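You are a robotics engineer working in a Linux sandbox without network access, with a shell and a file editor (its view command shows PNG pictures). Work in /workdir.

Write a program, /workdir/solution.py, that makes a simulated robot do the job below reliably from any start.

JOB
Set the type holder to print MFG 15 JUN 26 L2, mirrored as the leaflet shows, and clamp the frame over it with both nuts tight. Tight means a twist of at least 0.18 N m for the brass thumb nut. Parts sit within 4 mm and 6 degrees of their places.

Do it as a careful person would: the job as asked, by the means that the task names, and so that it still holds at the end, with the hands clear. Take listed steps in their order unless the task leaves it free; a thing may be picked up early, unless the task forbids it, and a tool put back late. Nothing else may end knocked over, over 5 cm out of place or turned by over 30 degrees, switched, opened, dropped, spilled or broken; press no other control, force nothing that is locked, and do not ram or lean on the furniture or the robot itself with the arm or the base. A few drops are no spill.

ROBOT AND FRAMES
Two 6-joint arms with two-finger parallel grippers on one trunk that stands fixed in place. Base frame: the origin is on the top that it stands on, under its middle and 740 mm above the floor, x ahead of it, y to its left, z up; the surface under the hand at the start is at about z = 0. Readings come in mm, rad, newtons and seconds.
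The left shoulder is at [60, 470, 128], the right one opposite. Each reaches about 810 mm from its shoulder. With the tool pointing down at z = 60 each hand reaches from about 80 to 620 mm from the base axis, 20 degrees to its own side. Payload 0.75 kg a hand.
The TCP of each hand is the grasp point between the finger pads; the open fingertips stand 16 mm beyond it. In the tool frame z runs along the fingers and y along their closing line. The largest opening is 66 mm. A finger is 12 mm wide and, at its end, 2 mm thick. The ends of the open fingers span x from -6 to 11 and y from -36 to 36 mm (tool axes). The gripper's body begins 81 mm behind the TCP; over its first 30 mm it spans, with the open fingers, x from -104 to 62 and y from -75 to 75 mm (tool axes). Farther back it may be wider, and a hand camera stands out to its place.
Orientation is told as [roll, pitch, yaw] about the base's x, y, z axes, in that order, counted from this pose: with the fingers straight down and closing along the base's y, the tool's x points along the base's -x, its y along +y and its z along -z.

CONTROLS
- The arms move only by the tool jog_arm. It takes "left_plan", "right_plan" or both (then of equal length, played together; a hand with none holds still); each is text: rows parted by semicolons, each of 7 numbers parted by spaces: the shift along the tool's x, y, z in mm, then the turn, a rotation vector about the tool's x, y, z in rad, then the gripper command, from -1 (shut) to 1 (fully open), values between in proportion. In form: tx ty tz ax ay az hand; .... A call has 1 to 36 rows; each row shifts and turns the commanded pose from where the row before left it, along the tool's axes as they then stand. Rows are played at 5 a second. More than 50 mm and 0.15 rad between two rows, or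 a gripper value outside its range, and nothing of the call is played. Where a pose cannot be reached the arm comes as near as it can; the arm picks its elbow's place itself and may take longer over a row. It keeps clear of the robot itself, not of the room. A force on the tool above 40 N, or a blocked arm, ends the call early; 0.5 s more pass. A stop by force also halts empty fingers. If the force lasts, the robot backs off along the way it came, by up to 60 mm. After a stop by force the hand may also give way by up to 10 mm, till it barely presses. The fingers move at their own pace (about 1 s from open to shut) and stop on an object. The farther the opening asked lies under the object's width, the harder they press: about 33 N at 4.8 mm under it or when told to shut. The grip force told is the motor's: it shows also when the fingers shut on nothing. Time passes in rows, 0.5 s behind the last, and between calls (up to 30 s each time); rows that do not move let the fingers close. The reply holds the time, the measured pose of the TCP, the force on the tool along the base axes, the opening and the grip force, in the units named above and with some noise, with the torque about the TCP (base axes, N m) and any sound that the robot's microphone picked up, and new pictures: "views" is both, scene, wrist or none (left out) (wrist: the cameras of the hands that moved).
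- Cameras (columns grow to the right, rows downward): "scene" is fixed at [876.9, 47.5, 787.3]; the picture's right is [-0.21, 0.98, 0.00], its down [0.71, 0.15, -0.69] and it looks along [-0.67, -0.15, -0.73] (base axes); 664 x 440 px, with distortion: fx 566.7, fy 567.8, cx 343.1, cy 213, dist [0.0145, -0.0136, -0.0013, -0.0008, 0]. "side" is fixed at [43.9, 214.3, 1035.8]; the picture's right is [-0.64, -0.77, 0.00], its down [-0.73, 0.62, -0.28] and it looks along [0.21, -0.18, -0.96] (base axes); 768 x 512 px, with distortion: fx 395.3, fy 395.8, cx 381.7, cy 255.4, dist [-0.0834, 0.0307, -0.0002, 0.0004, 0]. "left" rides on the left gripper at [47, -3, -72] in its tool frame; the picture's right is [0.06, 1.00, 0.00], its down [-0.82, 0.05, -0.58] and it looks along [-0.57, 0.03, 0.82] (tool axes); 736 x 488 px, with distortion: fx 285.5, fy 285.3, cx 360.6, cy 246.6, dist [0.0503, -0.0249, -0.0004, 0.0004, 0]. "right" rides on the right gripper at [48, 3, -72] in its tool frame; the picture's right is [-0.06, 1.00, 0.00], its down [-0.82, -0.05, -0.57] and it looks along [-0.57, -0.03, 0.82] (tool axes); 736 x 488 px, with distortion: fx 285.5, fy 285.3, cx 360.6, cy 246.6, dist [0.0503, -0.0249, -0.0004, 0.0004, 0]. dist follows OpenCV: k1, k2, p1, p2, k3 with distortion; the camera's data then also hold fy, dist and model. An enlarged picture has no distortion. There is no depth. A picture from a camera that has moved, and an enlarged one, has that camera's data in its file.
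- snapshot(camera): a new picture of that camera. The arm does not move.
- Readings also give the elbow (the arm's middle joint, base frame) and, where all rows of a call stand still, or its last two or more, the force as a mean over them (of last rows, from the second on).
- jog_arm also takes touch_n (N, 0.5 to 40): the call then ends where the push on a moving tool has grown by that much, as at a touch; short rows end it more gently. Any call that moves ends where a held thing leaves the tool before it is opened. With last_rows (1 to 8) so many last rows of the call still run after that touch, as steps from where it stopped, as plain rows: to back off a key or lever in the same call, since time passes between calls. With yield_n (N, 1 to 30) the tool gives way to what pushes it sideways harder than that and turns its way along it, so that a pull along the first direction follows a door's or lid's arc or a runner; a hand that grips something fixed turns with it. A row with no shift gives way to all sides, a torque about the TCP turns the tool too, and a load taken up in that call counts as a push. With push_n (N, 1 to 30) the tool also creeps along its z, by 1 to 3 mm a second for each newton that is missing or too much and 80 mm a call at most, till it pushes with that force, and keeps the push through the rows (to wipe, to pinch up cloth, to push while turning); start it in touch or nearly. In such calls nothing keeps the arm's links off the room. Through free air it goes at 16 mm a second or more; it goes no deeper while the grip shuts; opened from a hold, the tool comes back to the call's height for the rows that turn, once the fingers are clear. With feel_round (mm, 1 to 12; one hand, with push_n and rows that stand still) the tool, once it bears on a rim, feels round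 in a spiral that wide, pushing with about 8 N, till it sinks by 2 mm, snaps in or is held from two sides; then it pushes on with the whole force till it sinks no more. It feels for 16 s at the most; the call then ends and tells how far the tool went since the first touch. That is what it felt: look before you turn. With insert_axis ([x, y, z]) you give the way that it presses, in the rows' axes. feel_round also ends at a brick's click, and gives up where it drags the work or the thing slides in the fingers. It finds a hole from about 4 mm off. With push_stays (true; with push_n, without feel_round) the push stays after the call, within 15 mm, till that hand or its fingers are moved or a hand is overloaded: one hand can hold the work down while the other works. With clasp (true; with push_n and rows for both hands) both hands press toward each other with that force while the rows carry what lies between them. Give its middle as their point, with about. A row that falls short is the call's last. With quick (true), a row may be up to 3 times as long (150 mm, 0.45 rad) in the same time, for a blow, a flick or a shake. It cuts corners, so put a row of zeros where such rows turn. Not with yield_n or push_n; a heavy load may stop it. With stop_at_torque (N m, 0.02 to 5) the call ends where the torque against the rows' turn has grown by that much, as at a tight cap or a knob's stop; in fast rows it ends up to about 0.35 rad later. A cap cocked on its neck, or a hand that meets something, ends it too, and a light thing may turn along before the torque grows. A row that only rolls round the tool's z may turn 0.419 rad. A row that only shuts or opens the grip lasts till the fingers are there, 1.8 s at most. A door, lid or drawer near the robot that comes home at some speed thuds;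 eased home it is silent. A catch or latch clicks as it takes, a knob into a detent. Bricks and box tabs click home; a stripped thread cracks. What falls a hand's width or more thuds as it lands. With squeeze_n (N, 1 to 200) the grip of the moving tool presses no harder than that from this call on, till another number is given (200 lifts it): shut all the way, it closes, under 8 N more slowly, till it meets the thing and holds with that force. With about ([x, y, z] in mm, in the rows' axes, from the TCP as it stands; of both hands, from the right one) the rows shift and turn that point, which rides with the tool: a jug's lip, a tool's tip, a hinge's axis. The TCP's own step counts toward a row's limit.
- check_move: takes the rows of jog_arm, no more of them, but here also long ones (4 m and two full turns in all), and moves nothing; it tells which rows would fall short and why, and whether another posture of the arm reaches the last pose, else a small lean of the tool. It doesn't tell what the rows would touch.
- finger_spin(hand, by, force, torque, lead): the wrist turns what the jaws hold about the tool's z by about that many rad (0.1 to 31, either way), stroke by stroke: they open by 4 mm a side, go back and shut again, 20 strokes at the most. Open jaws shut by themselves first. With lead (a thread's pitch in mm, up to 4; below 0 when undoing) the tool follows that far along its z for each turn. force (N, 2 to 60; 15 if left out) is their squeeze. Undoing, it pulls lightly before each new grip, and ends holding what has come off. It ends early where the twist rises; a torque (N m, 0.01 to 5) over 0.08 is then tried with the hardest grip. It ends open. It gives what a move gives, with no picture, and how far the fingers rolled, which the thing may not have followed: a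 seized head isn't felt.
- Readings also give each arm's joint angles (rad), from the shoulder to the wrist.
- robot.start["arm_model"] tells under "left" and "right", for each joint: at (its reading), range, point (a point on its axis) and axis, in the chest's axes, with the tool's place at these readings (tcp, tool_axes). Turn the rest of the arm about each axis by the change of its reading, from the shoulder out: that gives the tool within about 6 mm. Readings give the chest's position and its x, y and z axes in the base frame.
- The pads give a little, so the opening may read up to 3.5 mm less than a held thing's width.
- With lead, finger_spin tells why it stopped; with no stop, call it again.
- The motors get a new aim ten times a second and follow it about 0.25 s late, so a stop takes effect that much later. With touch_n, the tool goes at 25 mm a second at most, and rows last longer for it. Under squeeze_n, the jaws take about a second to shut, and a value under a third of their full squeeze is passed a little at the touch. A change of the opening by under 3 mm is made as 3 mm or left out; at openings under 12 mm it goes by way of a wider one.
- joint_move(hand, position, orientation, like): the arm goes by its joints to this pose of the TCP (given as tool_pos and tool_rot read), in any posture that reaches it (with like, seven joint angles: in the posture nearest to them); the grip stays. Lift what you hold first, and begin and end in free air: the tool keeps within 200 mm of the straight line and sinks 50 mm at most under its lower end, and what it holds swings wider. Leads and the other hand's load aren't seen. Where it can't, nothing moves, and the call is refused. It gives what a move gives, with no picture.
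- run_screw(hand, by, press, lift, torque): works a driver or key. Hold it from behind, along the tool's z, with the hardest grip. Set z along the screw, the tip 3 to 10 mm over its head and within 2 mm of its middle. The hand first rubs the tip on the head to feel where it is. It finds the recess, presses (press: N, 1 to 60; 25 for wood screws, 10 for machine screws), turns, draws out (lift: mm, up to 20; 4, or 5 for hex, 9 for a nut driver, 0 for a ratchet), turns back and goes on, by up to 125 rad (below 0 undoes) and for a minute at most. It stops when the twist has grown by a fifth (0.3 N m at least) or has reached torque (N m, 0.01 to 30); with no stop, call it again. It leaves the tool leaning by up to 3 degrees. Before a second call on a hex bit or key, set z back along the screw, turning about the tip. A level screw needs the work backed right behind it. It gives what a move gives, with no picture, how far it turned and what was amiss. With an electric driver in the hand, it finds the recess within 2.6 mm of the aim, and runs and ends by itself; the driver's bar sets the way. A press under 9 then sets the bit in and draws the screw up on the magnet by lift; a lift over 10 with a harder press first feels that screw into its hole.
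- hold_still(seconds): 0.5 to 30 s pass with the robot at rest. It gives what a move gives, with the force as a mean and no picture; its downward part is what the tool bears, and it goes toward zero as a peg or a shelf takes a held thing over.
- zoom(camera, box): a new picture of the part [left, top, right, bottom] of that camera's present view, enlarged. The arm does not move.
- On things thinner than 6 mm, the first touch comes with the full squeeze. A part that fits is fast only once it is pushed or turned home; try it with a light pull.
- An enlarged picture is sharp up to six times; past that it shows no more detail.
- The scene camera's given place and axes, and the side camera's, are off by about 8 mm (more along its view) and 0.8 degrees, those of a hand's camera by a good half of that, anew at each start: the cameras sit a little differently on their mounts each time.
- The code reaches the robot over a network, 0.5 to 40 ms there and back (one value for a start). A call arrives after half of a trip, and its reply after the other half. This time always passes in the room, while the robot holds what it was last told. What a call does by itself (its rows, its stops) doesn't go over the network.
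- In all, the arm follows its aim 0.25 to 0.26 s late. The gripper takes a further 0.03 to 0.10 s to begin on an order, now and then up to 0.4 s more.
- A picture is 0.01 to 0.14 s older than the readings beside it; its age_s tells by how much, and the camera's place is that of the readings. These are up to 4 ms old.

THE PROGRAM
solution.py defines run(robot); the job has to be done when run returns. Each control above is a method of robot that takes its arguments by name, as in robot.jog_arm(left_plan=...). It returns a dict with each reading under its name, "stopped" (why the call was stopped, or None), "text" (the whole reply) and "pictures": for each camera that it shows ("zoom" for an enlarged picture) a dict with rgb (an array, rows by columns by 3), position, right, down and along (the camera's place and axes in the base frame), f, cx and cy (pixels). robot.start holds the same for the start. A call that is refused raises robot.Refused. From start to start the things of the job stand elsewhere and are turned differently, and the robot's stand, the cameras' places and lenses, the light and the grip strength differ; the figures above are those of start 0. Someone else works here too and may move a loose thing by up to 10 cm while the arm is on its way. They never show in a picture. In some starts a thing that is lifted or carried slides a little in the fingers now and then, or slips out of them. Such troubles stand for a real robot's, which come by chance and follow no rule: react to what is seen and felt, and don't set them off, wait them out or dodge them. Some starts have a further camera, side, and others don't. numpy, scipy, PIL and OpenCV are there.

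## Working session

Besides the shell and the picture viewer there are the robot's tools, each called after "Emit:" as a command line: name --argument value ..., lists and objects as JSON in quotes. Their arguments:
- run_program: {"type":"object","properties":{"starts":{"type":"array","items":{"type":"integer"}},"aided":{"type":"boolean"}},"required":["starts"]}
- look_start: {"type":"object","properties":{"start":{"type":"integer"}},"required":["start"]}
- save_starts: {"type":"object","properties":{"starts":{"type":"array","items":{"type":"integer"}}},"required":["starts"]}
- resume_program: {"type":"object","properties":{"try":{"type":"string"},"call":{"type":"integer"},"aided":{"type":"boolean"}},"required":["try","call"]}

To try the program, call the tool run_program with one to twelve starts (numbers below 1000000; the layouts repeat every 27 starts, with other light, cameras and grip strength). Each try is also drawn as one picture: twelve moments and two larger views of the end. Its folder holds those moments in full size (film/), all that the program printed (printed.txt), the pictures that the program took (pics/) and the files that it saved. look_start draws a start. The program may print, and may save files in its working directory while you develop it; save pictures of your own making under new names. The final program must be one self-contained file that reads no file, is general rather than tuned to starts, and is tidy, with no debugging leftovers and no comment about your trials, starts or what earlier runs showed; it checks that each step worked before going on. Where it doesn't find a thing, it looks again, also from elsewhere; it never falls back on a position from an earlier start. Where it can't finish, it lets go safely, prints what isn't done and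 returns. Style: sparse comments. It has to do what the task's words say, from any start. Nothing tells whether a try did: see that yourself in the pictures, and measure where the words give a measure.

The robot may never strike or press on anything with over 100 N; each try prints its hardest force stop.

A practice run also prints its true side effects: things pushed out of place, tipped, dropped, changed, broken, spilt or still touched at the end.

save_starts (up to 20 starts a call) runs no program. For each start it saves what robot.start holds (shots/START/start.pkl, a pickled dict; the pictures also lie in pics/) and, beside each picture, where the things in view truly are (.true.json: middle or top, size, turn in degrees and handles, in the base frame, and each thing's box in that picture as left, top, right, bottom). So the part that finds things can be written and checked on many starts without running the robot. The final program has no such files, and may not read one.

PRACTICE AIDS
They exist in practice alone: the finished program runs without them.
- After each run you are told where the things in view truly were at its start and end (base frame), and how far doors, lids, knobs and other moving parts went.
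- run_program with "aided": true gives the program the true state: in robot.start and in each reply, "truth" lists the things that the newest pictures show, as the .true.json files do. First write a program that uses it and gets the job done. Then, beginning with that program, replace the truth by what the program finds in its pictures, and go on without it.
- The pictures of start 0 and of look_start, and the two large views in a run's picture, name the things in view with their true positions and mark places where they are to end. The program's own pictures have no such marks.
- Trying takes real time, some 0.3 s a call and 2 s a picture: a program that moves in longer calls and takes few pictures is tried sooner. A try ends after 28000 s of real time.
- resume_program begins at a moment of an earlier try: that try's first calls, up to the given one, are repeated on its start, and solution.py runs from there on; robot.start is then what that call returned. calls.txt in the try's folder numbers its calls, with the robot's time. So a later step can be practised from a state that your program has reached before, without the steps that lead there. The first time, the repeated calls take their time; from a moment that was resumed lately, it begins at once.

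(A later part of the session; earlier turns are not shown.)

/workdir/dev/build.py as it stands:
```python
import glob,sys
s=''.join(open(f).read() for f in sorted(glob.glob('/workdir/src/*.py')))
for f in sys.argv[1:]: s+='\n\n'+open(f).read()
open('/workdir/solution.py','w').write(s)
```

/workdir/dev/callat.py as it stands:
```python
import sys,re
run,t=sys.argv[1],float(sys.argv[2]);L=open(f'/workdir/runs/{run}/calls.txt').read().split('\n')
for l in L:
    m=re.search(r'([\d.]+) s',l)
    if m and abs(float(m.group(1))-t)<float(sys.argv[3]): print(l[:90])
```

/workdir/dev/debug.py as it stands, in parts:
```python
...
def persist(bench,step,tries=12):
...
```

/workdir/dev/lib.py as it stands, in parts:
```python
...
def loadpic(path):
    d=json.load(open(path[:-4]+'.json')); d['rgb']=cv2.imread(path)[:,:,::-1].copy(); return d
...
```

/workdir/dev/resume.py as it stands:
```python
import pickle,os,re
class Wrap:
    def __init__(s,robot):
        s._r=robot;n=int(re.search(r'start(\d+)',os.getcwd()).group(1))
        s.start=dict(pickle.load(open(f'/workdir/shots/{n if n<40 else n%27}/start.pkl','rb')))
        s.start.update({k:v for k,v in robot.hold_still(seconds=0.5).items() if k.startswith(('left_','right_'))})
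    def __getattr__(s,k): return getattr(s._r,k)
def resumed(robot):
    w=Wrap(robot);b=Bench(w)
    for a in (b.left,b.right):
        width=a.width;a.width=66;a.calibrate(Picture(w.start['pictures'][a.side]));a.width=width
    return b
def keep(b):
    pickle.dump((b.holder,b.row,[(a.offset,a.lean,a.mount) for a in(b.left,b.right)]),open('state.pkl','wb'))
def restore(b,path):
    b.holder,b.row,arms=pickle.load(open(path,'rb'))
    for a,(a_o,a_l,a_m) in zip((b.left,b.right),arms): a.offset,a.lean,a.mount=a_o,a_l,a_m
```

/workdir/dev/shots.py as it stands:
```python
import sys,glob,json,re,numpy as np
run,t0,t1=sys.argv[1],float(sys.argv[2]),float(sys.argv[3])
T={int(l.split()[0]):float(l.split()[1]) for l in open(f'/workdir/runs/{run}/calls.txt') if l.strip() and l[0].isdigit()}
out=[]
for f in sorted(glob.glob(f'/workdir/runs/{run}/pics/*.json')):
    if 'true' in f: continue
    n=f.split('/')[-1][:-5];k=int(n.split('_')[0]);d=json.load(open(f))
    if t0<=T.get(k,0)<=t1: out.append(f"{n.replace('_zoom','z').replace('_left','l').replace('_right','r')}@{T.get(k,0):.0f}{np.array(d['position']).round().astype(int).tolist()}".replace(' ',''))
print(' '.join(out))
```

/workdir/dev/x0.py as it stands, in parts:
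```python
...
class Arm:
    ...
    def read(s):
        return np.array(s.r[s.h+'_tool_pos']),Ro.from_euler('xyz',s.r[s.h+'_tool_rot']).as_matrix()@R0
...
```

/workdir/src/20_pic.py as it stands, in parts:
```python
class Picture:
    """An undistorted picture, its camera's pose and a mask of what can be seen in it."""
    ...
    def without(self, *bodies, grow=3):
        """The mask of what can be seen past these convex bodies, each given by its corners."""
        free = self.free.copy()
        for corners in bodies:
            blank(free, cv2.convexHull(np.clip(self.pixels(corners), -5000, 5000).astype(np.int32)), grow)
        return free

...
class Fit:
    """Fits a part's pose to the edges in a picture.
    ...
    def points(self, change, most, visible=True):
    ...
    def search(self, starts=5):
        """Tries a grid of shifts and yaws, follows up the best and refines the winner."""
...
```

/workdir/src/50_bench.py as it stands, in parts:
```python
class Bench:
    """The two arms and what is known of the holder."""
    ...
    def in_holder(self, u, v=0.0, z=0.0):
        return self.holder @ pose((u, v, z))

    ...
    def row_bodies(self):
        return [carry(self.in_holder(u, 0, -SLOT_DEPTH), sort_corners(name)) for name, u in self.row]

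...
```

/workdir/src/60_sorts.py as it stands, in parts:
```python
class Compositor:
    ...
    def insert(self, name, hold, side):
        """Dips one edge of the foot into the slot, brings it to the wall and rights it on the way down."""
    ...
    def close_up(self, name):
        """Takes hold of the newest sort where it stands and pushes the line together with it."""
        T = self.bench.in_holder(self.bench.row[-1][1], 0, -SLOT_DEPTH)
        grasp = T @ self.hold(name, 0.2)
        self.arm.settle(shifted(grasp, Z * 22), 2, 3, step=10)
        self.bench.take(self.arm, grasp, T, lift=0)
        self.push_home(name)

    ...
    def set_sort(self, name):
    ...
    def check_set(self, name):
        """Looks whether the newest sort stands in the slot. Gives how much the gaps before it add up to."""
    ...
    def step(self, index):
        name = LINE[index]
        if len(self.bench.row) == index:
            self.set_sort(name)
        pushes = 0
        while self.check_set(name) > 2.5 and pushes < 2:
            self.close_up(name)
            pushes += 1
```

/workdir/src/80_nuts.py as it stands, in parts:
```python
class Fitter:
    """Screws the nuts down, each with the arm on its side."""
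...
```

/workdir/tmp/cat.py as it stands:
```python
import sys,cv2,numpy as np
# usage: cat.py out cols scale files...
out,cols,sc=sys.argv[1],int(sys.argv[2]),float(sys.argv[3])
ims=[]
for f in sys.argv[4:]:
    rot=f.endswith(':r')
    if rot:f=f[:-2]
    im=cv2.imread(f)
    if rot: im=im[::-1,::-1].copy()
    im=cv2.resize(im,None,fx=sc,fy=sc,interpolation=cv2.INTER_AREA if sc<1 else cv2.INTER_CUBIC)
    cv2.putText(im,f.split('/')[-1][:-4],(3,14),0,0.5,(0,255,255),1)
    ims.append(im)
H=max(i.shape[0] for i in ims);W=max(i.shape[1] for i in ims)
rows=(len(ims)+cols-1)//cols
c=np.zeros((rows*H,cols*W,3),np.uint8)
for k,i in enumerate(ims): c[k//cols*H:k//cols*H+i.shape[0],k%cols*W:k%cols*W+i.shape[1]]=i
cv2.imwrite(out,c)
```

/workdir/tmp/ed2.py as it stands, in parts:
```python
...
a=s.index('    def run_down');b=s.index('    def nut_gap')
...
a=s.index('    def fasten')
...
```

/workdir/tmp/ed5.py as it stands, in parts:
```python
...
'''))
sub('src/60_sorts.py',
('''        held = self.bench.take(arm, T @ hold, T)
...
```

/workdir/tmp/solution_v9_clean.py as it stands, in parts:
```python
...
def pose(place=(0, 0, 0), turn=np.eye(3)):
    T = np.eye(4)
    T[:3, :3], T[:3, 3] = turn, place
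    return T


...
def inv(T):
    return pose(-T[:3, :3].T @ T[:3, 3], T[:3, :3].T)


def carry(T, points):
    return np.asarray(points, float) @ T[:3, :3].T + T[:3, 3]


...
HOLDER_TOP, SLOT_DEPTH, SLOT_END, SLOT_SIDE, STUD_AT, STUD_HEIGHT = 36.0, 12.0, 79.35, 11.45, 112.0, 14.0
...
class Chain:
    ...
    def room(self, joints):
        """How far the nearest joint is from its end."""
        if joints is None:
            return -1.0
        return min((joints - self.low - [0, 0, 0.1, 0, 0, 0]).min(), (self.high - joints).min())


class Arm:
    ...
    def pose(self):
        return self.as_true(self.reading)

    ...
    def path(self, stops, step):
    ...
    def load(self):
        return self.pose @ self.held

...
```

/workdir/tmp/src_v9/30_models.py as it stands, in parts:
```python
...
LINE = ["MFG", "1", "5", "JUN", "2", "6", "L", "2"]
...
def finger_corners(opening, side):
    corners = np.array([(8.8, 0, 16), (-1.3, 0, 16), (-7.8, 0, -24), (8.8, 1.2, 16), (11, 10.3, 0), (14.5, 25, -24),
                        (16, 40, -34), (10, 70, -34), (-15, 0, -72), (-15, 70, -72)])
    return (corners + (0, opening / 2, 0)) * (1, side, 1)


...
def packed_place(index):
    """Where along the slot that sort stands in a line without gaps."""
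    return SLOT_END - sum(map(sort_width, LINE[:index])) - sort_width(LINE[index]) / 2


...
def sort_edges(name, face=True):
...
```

```bash
cd /workdir && python3 dev/shots.py 090_start174 640 760; cat > dev/t13.py <<'E'
def run(robot):
    n=int(re.search(r'start(\d+)',os.getcwd()).group(1))
    b=resumed(robot);restore(b,f'/workdir/runs/091_start{n}/state8.pkl');f=Fitter(b);f.turned[b.right]=30
    print(persist(b,partial(f.fasten,b.left,-STUD_AT)),persist(b,b.withdraw))
E
python3 dev/build.py dev/resume.py dev/t13.py dev/debug.py; tail -2 runs/090_start174/calls.txt
```

```text
441r@651[232,-164,136]
887 1380.1 s jog_arm
888 1382.4 s jog_arm
```

```bash
cd /workdir/runs/090_start177/pics && python3 ../../../tmp/cat.py ../../../tmp/a.png 3 0.68 217_left.png 253_left.png 254_zoom.png 269_left.png 285_left.png 286_zoom.png 334_left.png 364_left.png 448_left.png; cd /workdir; python3 dev/callat.py 090_start174 765 8
```

```text
507 758.7 s jog_arm
508 758.8 s snapshot
509 761.8 s jog_arm
510 761.8 s snapshot
511 764.2 s jog_arm
512 764.2 s snapshot
513 767.7 s jog_arm
514 767.7 s snapshot
515 771.1 s jog_arm
516 771.1 s snapshot
```

View /workdir/tmp/a.png

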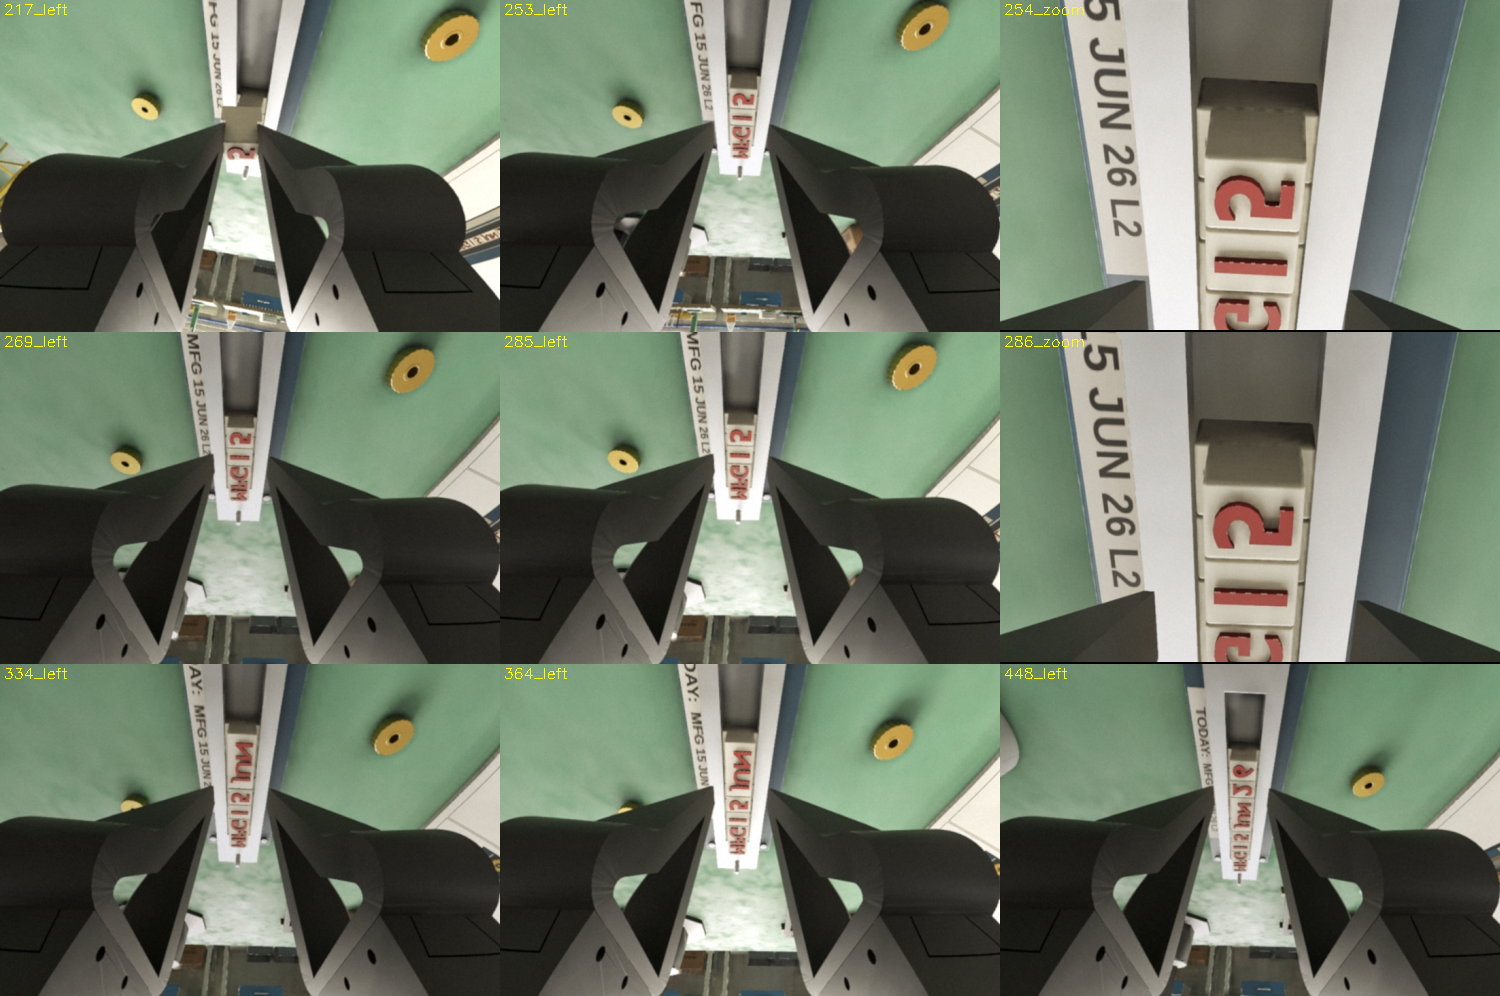

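```bash
cd /workdir && grep -n "def holder_edges" -A26 src/30_models.py; grep -n "def holder_base" -A14 src/30_models.py;  grep -n "def line_edges" -A14 src/30_models.py; grep "check_set" runs/091_start177/log.txt | cut -c1-150; cat > tmp/u.py <<'E'
exec(open('/workdir/dev/lib.py').read())
st=pickle.load(open('shots/15/start.pkl','rb'))
class R: start=st
b=Bench(R());a=b.left
b.holder,row,arms=pickle.load(open('runs/091_start177/state3.pkl','rb'));a.offset,a.lean,a.mount=arms[0]
ims=[]
for n,k in((253,3),(269,3),(285,3),(334,4),(364,4)):
    b.row=[(LINE[i],packed_place(i)) for i in range(k)];a.offset,a.lean,a.mount=arms[0]
    p=Picture(loadpic(f'runs/090_start177/pics/{n}_left.png'));a.reading=p.told@inv(a.told_mount);p.camera=a.pose@a.mount
    p.free=p.without(*(carry(a.pose,finger_corners(28,s)) for s in(-1,1)),grow=3);free=p.without(*b.row_bodies())
    for du in(-6,-3,0,3,6):
        f=Fit(p,holder_edges,b.in_holder(du),[2,2,2,.011,.011,.011],carry(inv(b.holder),a.pose[:3,3]),free).search()
        g=Fit(p,sort_edges(LINE[k-1]),b.in_holder(packed_place(k-1),0,-12),[4,2,2,.02,.02,.02],(0,0,24)).search(3)
        print(n,du,round(f.score,2),f.count,(inv(b.holder)@f.pose)[:3,3],np.degrees(f.change[3:]),f.error[:3],'gap',round(packed_place(k-1)-(inv(f.pose)@g.pose)[0,3],1))
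        if du==0 and n in(253,334):
            im=cv2.resize(p.rgb[:,:,::-1].copy(),None,fx=3,fy=3,interpolation=cv2.INTER_CUBIC)
            for q in f.points(f.change,600)[1]: cv2.circle(im,(int(q[0]*3+1),int(q[1]*3+1)),1,(255,0,255),-1)
            ims.append(im[:950,750:1450])
cv2.imwrite('tmp/a.png',np.hstack(ims))
E
python3 tmp/u.py
```

```text
94:def holder_edges(eye):
95-    edges = holder_base(eye) + rectangle(-126, 126, -22, 22, 0) + rectangle(-SLOT_END, SLOT_END, -SLOT_SIDE, SLOT_SIDE, 0)
96-    for x in (-STUD_AT, STUD_AT):
97-        edges += cylinder(eye, x, 0, 0, STUD_HEIGHT - 0.2, 2.9, 3)
98-    return edges
99-
100-
101-def framed_edges(eye):
102-    """The holder with the frame on it."""
103-    return holder_base(eye) + rectangle(-126, 126, -20, 20, FRAME_THICKNESS)
104-
105-
106-def stud_edges(eye):
107-    """The origin is the middle of the stud's top."""
108-    return cylinder(eye, 0, 0, FRAME_THICKNESS - STUD_HEIGHT, -0.2, 2.9)
109-
110-
111-def frame_edges(eye):
112-    """The origin is the middle of the frame's top."""
113-    edges = rectangle(-126, 126, -20, 20, 0) + rectangle(-80.5, 80.5, -9.35, 9.35, 0)
114-    for side in (-1, 1):
115-        edges += arc(side * STUD_AT, 0, 0, 3.8, pieces=8)
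116-        if side * eye[1] > 20 + 0.1 * eye[2]:
117-            edges.append(((-126, side * 20, -4.8), (126, side * 20, -4.8)))
118-    return edges
119-
120-
75:def holder_base(eye):
76-    """The holder's base and label; the origin is the middle of the holder's top."""
77-    edges = []
78-    near, far = (eye[1] + (side - eye[1]) * (1 + 27.9 / max(eye[2], 1)) for side in (-22, 22))
79-    if near > -37:
80-        edges.append(((-75, -38, -27.9), (75, -38, -27.9)))
81-    if near > -34:
82-        edges += [((x, -38, -27.9), (x, min(near - 1, -24), -27.9)) for x in (-75, 75)]
83-    if near > -23:
84-        edges.append(((-75, -24, -27.9), (75, -24, -27.9)))
85-    if near > -39:
86-        level = -36 if eye[1] < -40 else -28.5
87-        edges += [((s * 82, -39.8, level), (s * 124, -39.8, level)) for s in (-1, 1)]
88-    if far < 38:
89-        level = -36 if eye[1] > 40 else -28.5
226:def line_edges(row, holder=holder_edges):
227-    """The holder with the sorts of this row in it, each given by its name and place."""
228-    def edges(eye):
229-        line = np.array([(-SLOT_END, -BODY_SIDE - 1, 0), (SLOT_END, BODY_SIDE + 1, SORT_HEIGHT - SLOT_DEPTH)])
230-        found = unhidden(eye, holder(eye), [line], 9)
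231-        for name, u in row:
232-            place = np.array([u, 0, -SLOT_DEPTH])
233-            found += list(np.array(glyph_edges(eye - place, name)).reshape(-1, 2, 3) + place)
234-        return found
235-    return edges
236-
237-
238-def nut_corners():
239-    return np.array([point for z in (0, -NUT_HEIGHT) for point, _ in arc(0, 0, z, NUT_RADIUS)])
240-
   fit81 sight_holder<check_set s0.83 n145 d[0.2 0.4 1.8][ 0.3 -0.6 -0.1] e[0.7 0.3 0.2] 
   fit82 check_set<step s0.63 n296 d[-1.4  0.4 -0.8][ 0.2 -0.3 -0.1] e[0.1 0.  0.1] H:[ 61.3   0.5 -12.8] [ 0.2 -0.3 -0.1]
   fit110 sight_holder<check_set s0.83 n176 d[0.9 0.5 1.7][ 0.1 -0.4 -0.1] e[0.9 0.2 0.3] 
   fit111 check_set<step s0.87 n261 d[-1.4  0.3 -0.1][ 0.7  0.1 -0.2] e[0.1 0.  0.2] H:[ 36.6   0.6 -12.1] [ 0.7  0.1 -0.2]
   fit148 sight_holder<check_set s0.88 n187 d[-3.3  0.6 -0.7][0.3 0.2 0.4] e[1.2 0.2 0.3] 
   fit149 check_set<step s0.80 n265 d[2.8 0.4 0.4][ 0.6 -0.8  0. ] e[0.1 0.  0.2] H:[ 21.4   0.7 -11.6] [ 0.6 -0.8  0. ]
   fit189 sight_holder<check_set s0.86 n187 d[-2.1  0.8 -1.4][0.1 0.  0.2] e[1.2 0.2 0.3] 
   fit190 check_set<step s0.82 n357 d[1.1 0.3 0.3][ 0.7 -0.1  0.1] e[0.  0.  0.1] H:[ -2.8   0.6 -11.7] [ 0.7 -0.1  0.1]
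   fit224 sight_holder<check_set s0.87 n205 d[-2.   0.8 -1.4][0.1 0.1 0.3] e[1.2 0.3 0.3] 
   fit225 check_set<step s0.86 n287 d[0.2 0.3 0.8][ 0.9 -0.1 -0.1] e[0.1 0.  0.2] H:[-27.4   0.7 -11.2] [ 0.9 -0.1 -0.1]
   fit247 sight_holder<check_set s0.80 n204 d[1.2 0.4 1.8][ 0.2 -0.2  0.1] e[0.1 0.3 0.3] 
   fit248 check_set<step s0.87 n282 d[-2.6  0.4  0.2][ 0.7 -0.4 -0.2] e[0.1 0.  0.2] H:[-41.9   0.7 -11.8] [ 0.7 -0.4 -0.2]
   fit276 sight_holder<check_set s0.73 n185 d[0.9 0.3 1.9][ 0.3 -0.6  0. ] e[0.2 0.3 0.3] 
   fit277 check_set<step s0.92 n290 d[-2.4  0.3 -0.1][0.7 0.1 0. ] e[0.1 0.  0.2] H:[-55.8   0.6 -12.1] [0.7 0.1 0. ]
   fit302 sight_holder<check_set s0.74 n199 d[1.  0.9 1.9][-0.6 -0.   0.1] e[0.3 0.3 0.3] 
   fit303 check_set<step s0.75 n251 d[-2.5 -0.2 -0. ][-0.3 -0.5 -0.1] e[0.1 0.  0.2] H:[-69.5  -0.3 -12. ] [-0.3 -0.5 -0.1]
253 -6 0.85 205 [-1.7   1.55  0.13] [ 0.16 -0.88  0.3 ] [1.08 0.25 0.31] gap -1.5
253 -3 0.86 208 [-0.89  1.56  0.22] [ 0.14 -0.62  0.29] [1.06 0.25 0.3 ] gap -0.7
253 0 0.87 209 [-0.14  1.57  0.28] [ 0.14 -0.41  0.29] [1.1  0.25 0.3 ] gap 0.0
253 3 0.87 211 [0.78 1.57 0.42] [ 0.15 -0.1   0.3 ] [1.13 0.26 0.31] gap 0.9
253 6 0.84 197 [ 2.9   1.56 -0.36] [-0.12  0.19  0.25] [1.33 0.3  0.42] gap 2.9
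269 -6 0.85 211 [-1.38  2.06 -0.29] [ 0.03 -1.13  0.53] [1.1  0.25 0.34] gap -1.0
269 -3 0.83 207 [-0.75  2.09  0.28] [ 0.18 -0.69  0.5 ] [1.07 0.28 0.37] gap -0.5
269 0 0.87 214 [0.05 2.11 0.24] [ 0.12 -0.44  0.49] [1.11 0.27 0.37] gap 0.3
269 3 0.86 217 [ 1.41  2.15 -0.22] [-0.13 -0.22  0.51] [1.2  0.25 0.32] gap 1.6
269 6 0.85 215 [ 3.01  2.17 -0.3 ] [-0.21  0.17  0.54] [1.25 0.25 0.33] gap 3.1
285 -6 0.8 194 [-1.28  1.75  0.34] [ 0.26 -0.97  0.55] [1.07 0.28 0.36] gap 0.2
285 -3 0.83 203 [-0.45  1.78  0.11] [ 0.11 -0.81  0.55] [1.07 0.27 0.37] gap 1.0
285 0 0.84 204 [0.4  1.8  0.04] [ 0.03 -0.56  0.55] [1.11 0.26 0.36] gap 1.8
285 3 0.86 213 [ 1.64  1.83 -0.16] [-0.12 -0.27  0.59] [1.2  0.26 0.35] gap 3.0
285 6 0.84 210 [ 3.32  1.86 -0.4 ] [-0.3   0.12  0.65] [1.26 0.24 0.32] gap 4.6
334 -6 0.84 221 [-2.11  1.71  0.97] [ 0.37 -0.81  0.31] [1.15 0.28 0.36] gap -1.0
334 -3 0.85 222 [-1.23  1.73  0.95] [ 0.34 -0.58  0.31] [1.14 0.27 0.34] gap -0.1
334 0 0.86 227 [-0.21  1.75  0.76] [ 0.25 -0.41  0.31] [1.16 0.28 0.36] gap 0.8
334 3 0.86 229 [0.86 1.76 0.8 ] [ 0.27 -0.12  0.31] [1.21 0.28 0.36] gap 1.9
334 6 0.87 230 [3.04 1.84 0.15] [-0.07  0.12  0.35] [1.35 0.3  0.38] gap 4.0
364 -6 0.87 226 [-2.23  1.73  1.07] [ 0.46 -0.89  0.29] [1.13 0.26 0.33] gap -2.2
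364 -3 0.87 231 [-1.26  1.75  1.02] [ 0.44 -0.67  0.3 ] [1.12 0.26 0.33] gap -1.3
364 0 0.87 229 [-0.18  1.78  0.81] [ 0.33 -0.5   0.29] [1.16 0.27 0.35] gap -0.2
364 3 0.87 232 [0.98 1.77 0.85] [ 0.39 -0.2   0.3 ] [1.21 0.27 0.35] gap 0.9
364 6 0.85 225 [3.1  1.86 0.21] [0.06 0.09 0.32] [1.36 0.29 0.39] gap 2.9
```

View /workdir/tmp/a.png

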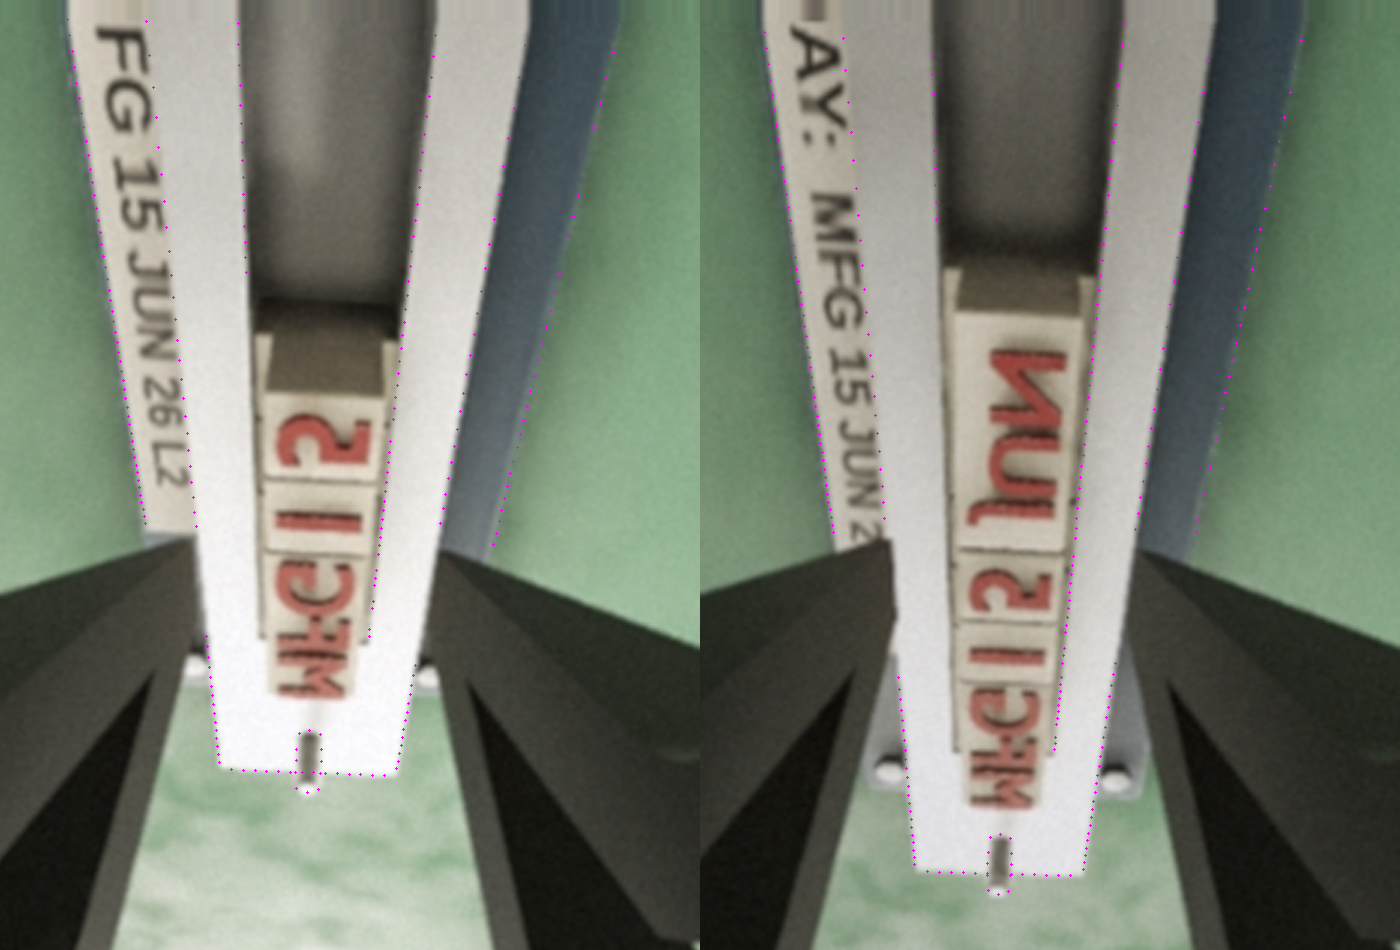

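Emit:
resume_program --try "090_start174" --call 887

```text
start 174: the program ran to its end; ended at 1738 s after 143 calls; force stops 0; side effects: none; picture: runs/092_start174/film.png
truly, at the start (base frame, mm): mfg type middle [283.0, 245.0, 19.0], turned -96.0 degrees; figure one type middle [165.0, 199.0, 19.0], turned -96.0 degrees; figure five type middle [215.0, 135.0, 19.0], turned -96.0 degrees; june type middle [234.0, 308.0, 19.0], turned -96.0 degrees; figure two type middle [178.0, 315.0, 19.0], turned -96.0 degrees; figure six type middle [270.0, 129.0, 19.0], turned -96.0 degrees; letter l type middle [227.0, 251.0, 19.0], turned -96.0 degrees; figure two type middle [277.0, 187.0, 19.0], turned -96.0 degrees; clamp frame middle [267.0, -286.0, 17.0], turned -116.0 degrees; brass thumb nut middle [55.0, -181.0, 6.0], turned 65.0 degrees; brass thumb nut middle [301.0, -8.0, 6.0], turned -39.0 degrees; leaflet middle [468.0, 30.0, 133.0], turned -92.0 degrees; figure three type middle [289.0, 302.0, 19.0], turned -96.0 degrees; exp type middle [159.0, 142.0, 19.0], turned -96.0 degrees; july type middle [221.0, 193.0, 19.0], turned -96.0 degrees; figure seven type middle [172.0, 257.0, 19.0], turned -96.0 degrees
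truly, at the end (base frame, mm): mfg type middle [185.0, -111.0, 39.0], turned -90.0 degrees; figure one type middle [185.0, -86.0, 39.0], turned -90.0 degrees; figure five type middle [185.0, -72.0, 39.0], turned -90.0 degrees; june type middle [185.0, -47.0, 39.0], turned -90.0 degrees; figure two type middle [185.0, -22.0, 39.0], turned -90.0 degrees; figure six type middle [185.0, -8.0, 39.0], turned -90.0 degrees; letter l type middle [185.0, 6.0, 39.0], turned -90.0 degrees; figure two type middle [185.0, 20.0, 39.0], turned -90.0 degrees; clamp frame middle [185.0, -51.0, 39.0], turned -90.0 degrees; brass thumb nut middle [185.0, 62.0, 47.0], turned 144.0 degrees; brass thumb nut middle [185.0, -162.0, 47.0], turned 36.0 degrees; figure three type middle [289.0, 302.0, 19.0], turned -96.0 degrees; frame rest middle [267.0, -287.0, 7.0], turned -116.0 degrees; figure seven type middle [172.0, 257.0, 19.0], turned -96.0 degrees; type case middle [224.0, 222.0, 6.0], turned -96.0 degrees; july type middle [221.0, 193.0, 19.0], turned -96.0 degrees
True True
```

```bash
cd /workdir && python3 - <<'E'
import sys;sys.path.insert(0,'/workdir/dev');from sub import sub
sub('src/60_sorts.py',('''        name = LINE[index]
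        if len(self.bench.row) == index:
            self.set_sort(name)
        pushes = 0
        while self.check_set(name) > 2.5 and pushes < 2:
            self.close_up(name)
            pushes += 1
''','''        """Sets one sort. Before the last goes in, the line is closed up to leave it room."""
        name, pushes = LINE[index], 2 * (index == len(LINE) - 2)
        if len(self.bench.row) == index:
            self.set_sort(name)
        while self.check_set(name) > 2 and pushes:
            self.close_up(name)
            pushes -= 1
'''))
E
tail -10 src/60_sorts.py; python3 dev/shots.py 090_start185 470 1215
```

```text
        return gaps

    def step(self, index):
        """Sets one sort. Before the last goes in, the line is closed up to leave it room."""
        name, pushes = LINE[index], 2 * (index == len(LINE) - 2)
        if len(self.bench.row) == index:
            self.set_sort(name)
        while self.check_set(name) > 2 and pushes:
            self.close_up(name)
            pushes -= 1
383r@478[191,-97,262] 384z@479[191,-97,262] 385_scene@479[-270,-939,970] 386_side@480[12,-99,1090] 388r@480[242,-293,334] 389r@484[242,-293,334] 392r@486[329,-393,173] 394r@487[326,-394,122] 399r@496[324,-399,107] 401r@498[187,-97,177] 402r@499[187,-97,177] 405r@500[205,-100,153] 407r@503[217,-98,148] 408r@504[217,-98,148] 416r@520[238,-96,123] 422r@546[191,-96,264] 423z@554[191,-96,264] 425r@556[181,-100,310] 426z@568[181,-100,310] 427z@570[181,-100,310] 431z@593[204,-258,158] 433z@602[202,-256,114] 439z@629[258,-167,187] 440r@630[258,-166,187] 443r@654[260,-166,150] 444z@654[260,-166,150] 453r@703[280,-166,137] 527r@821[152,-159,198] 528r@824[152,-159,198] 529z@827[152,-159,198] 533r@832[88,-48,308] 536z@835[360,-176,158] 538z@839[359,-176,112] 559z@866[200,12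,158] 562z@870[200,11,114] 571l@881[155,60,196] 572l@882[155,60,196] 573z@884[155,60,196] 575l@886[192,-7,257] 576z@887[192,-7,257] 579r@894[186,-114,307] 581r@894[169,-280,372] 583r@896[6,-225,339] 584z@897[6,-225,339] 589z@902[67,20,161] 591z@907[77,28,110] 597l@914[62,217,313] 599l@916[288,238,306] 612z@934[117,214,157] 614z@936[118,213,130] 632z@958[115,221,161] 634z@960[130,218,134] 655l@999[153,55,192] 656l@1000[153,55,192] 657z@1014[153,55,192] 659l@1023[190,-9,257] 660z@1024[190,-9,257] 664r@1048[181,-104,309] 665z@1061[181,-104,309] 667r@1070[176,-263,371] 669r@1085[22,-216,338] 671r@1094[323,-282,348] 673r@1108[59,-84,330] 674z@1109[59,-84,330] 678z@1133[142,278,162] 681z@1155[150,286,115] 690z@1178[209,55,186] 691l@1179[209,55,186] 693l@1182[211,57,155] 694z@1184[211,57,155] 701l@1194[189,58,136]
```

```bash
cd /workdir && python3 dev/build.py && wc solution.py && python3 -c "import ast;ast.parse(open('solution.py').read())" && grep -n "#" solution.py; grep -n "print(" solution.py; python3 -m pyflakes solution.py 2>&1 | head; cp solution.py tmp/solution_v10_clean.py; mkdir -p tmp/src_v10 && cp src/*.py tmp/src_v10/; ls src
```

```text
  2067  12453 101193 solution.py
292:# The holder's base, the frame and the line on it, each as half its length, half its width and its top's level.
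298:# The faces as seen from above, in tenths of a mm; each outline has the raised part on its right.
543:# A way to lie: the model about a level frame, where the fingertips go, and the size along y and x.
544:# With no length given, the thing is taken by its width alone and rights itself when it is set down.
1768:    # Stops on torque leave out the wrist's friction, so the nut gets about 0.1 N m more.
2060:            print(f"Stopped: {bench.problem}. Not done: {', '.join(name for name, _ in steps[k:] + nuts)}.")
2065:                print(f"Not done: {name}: {bench.problem}.")
2067:        print(f"The hands may not be clear: {bench.problem}.")
python3.13: No module named pyflakes
10_geo.py
20_pic.py
30_models.py
35_find.py
40_arm.py
50_bench.py
55_fallen.py
60_sorts.py
70_frame.py
80_nuts.py
90_run.py
```

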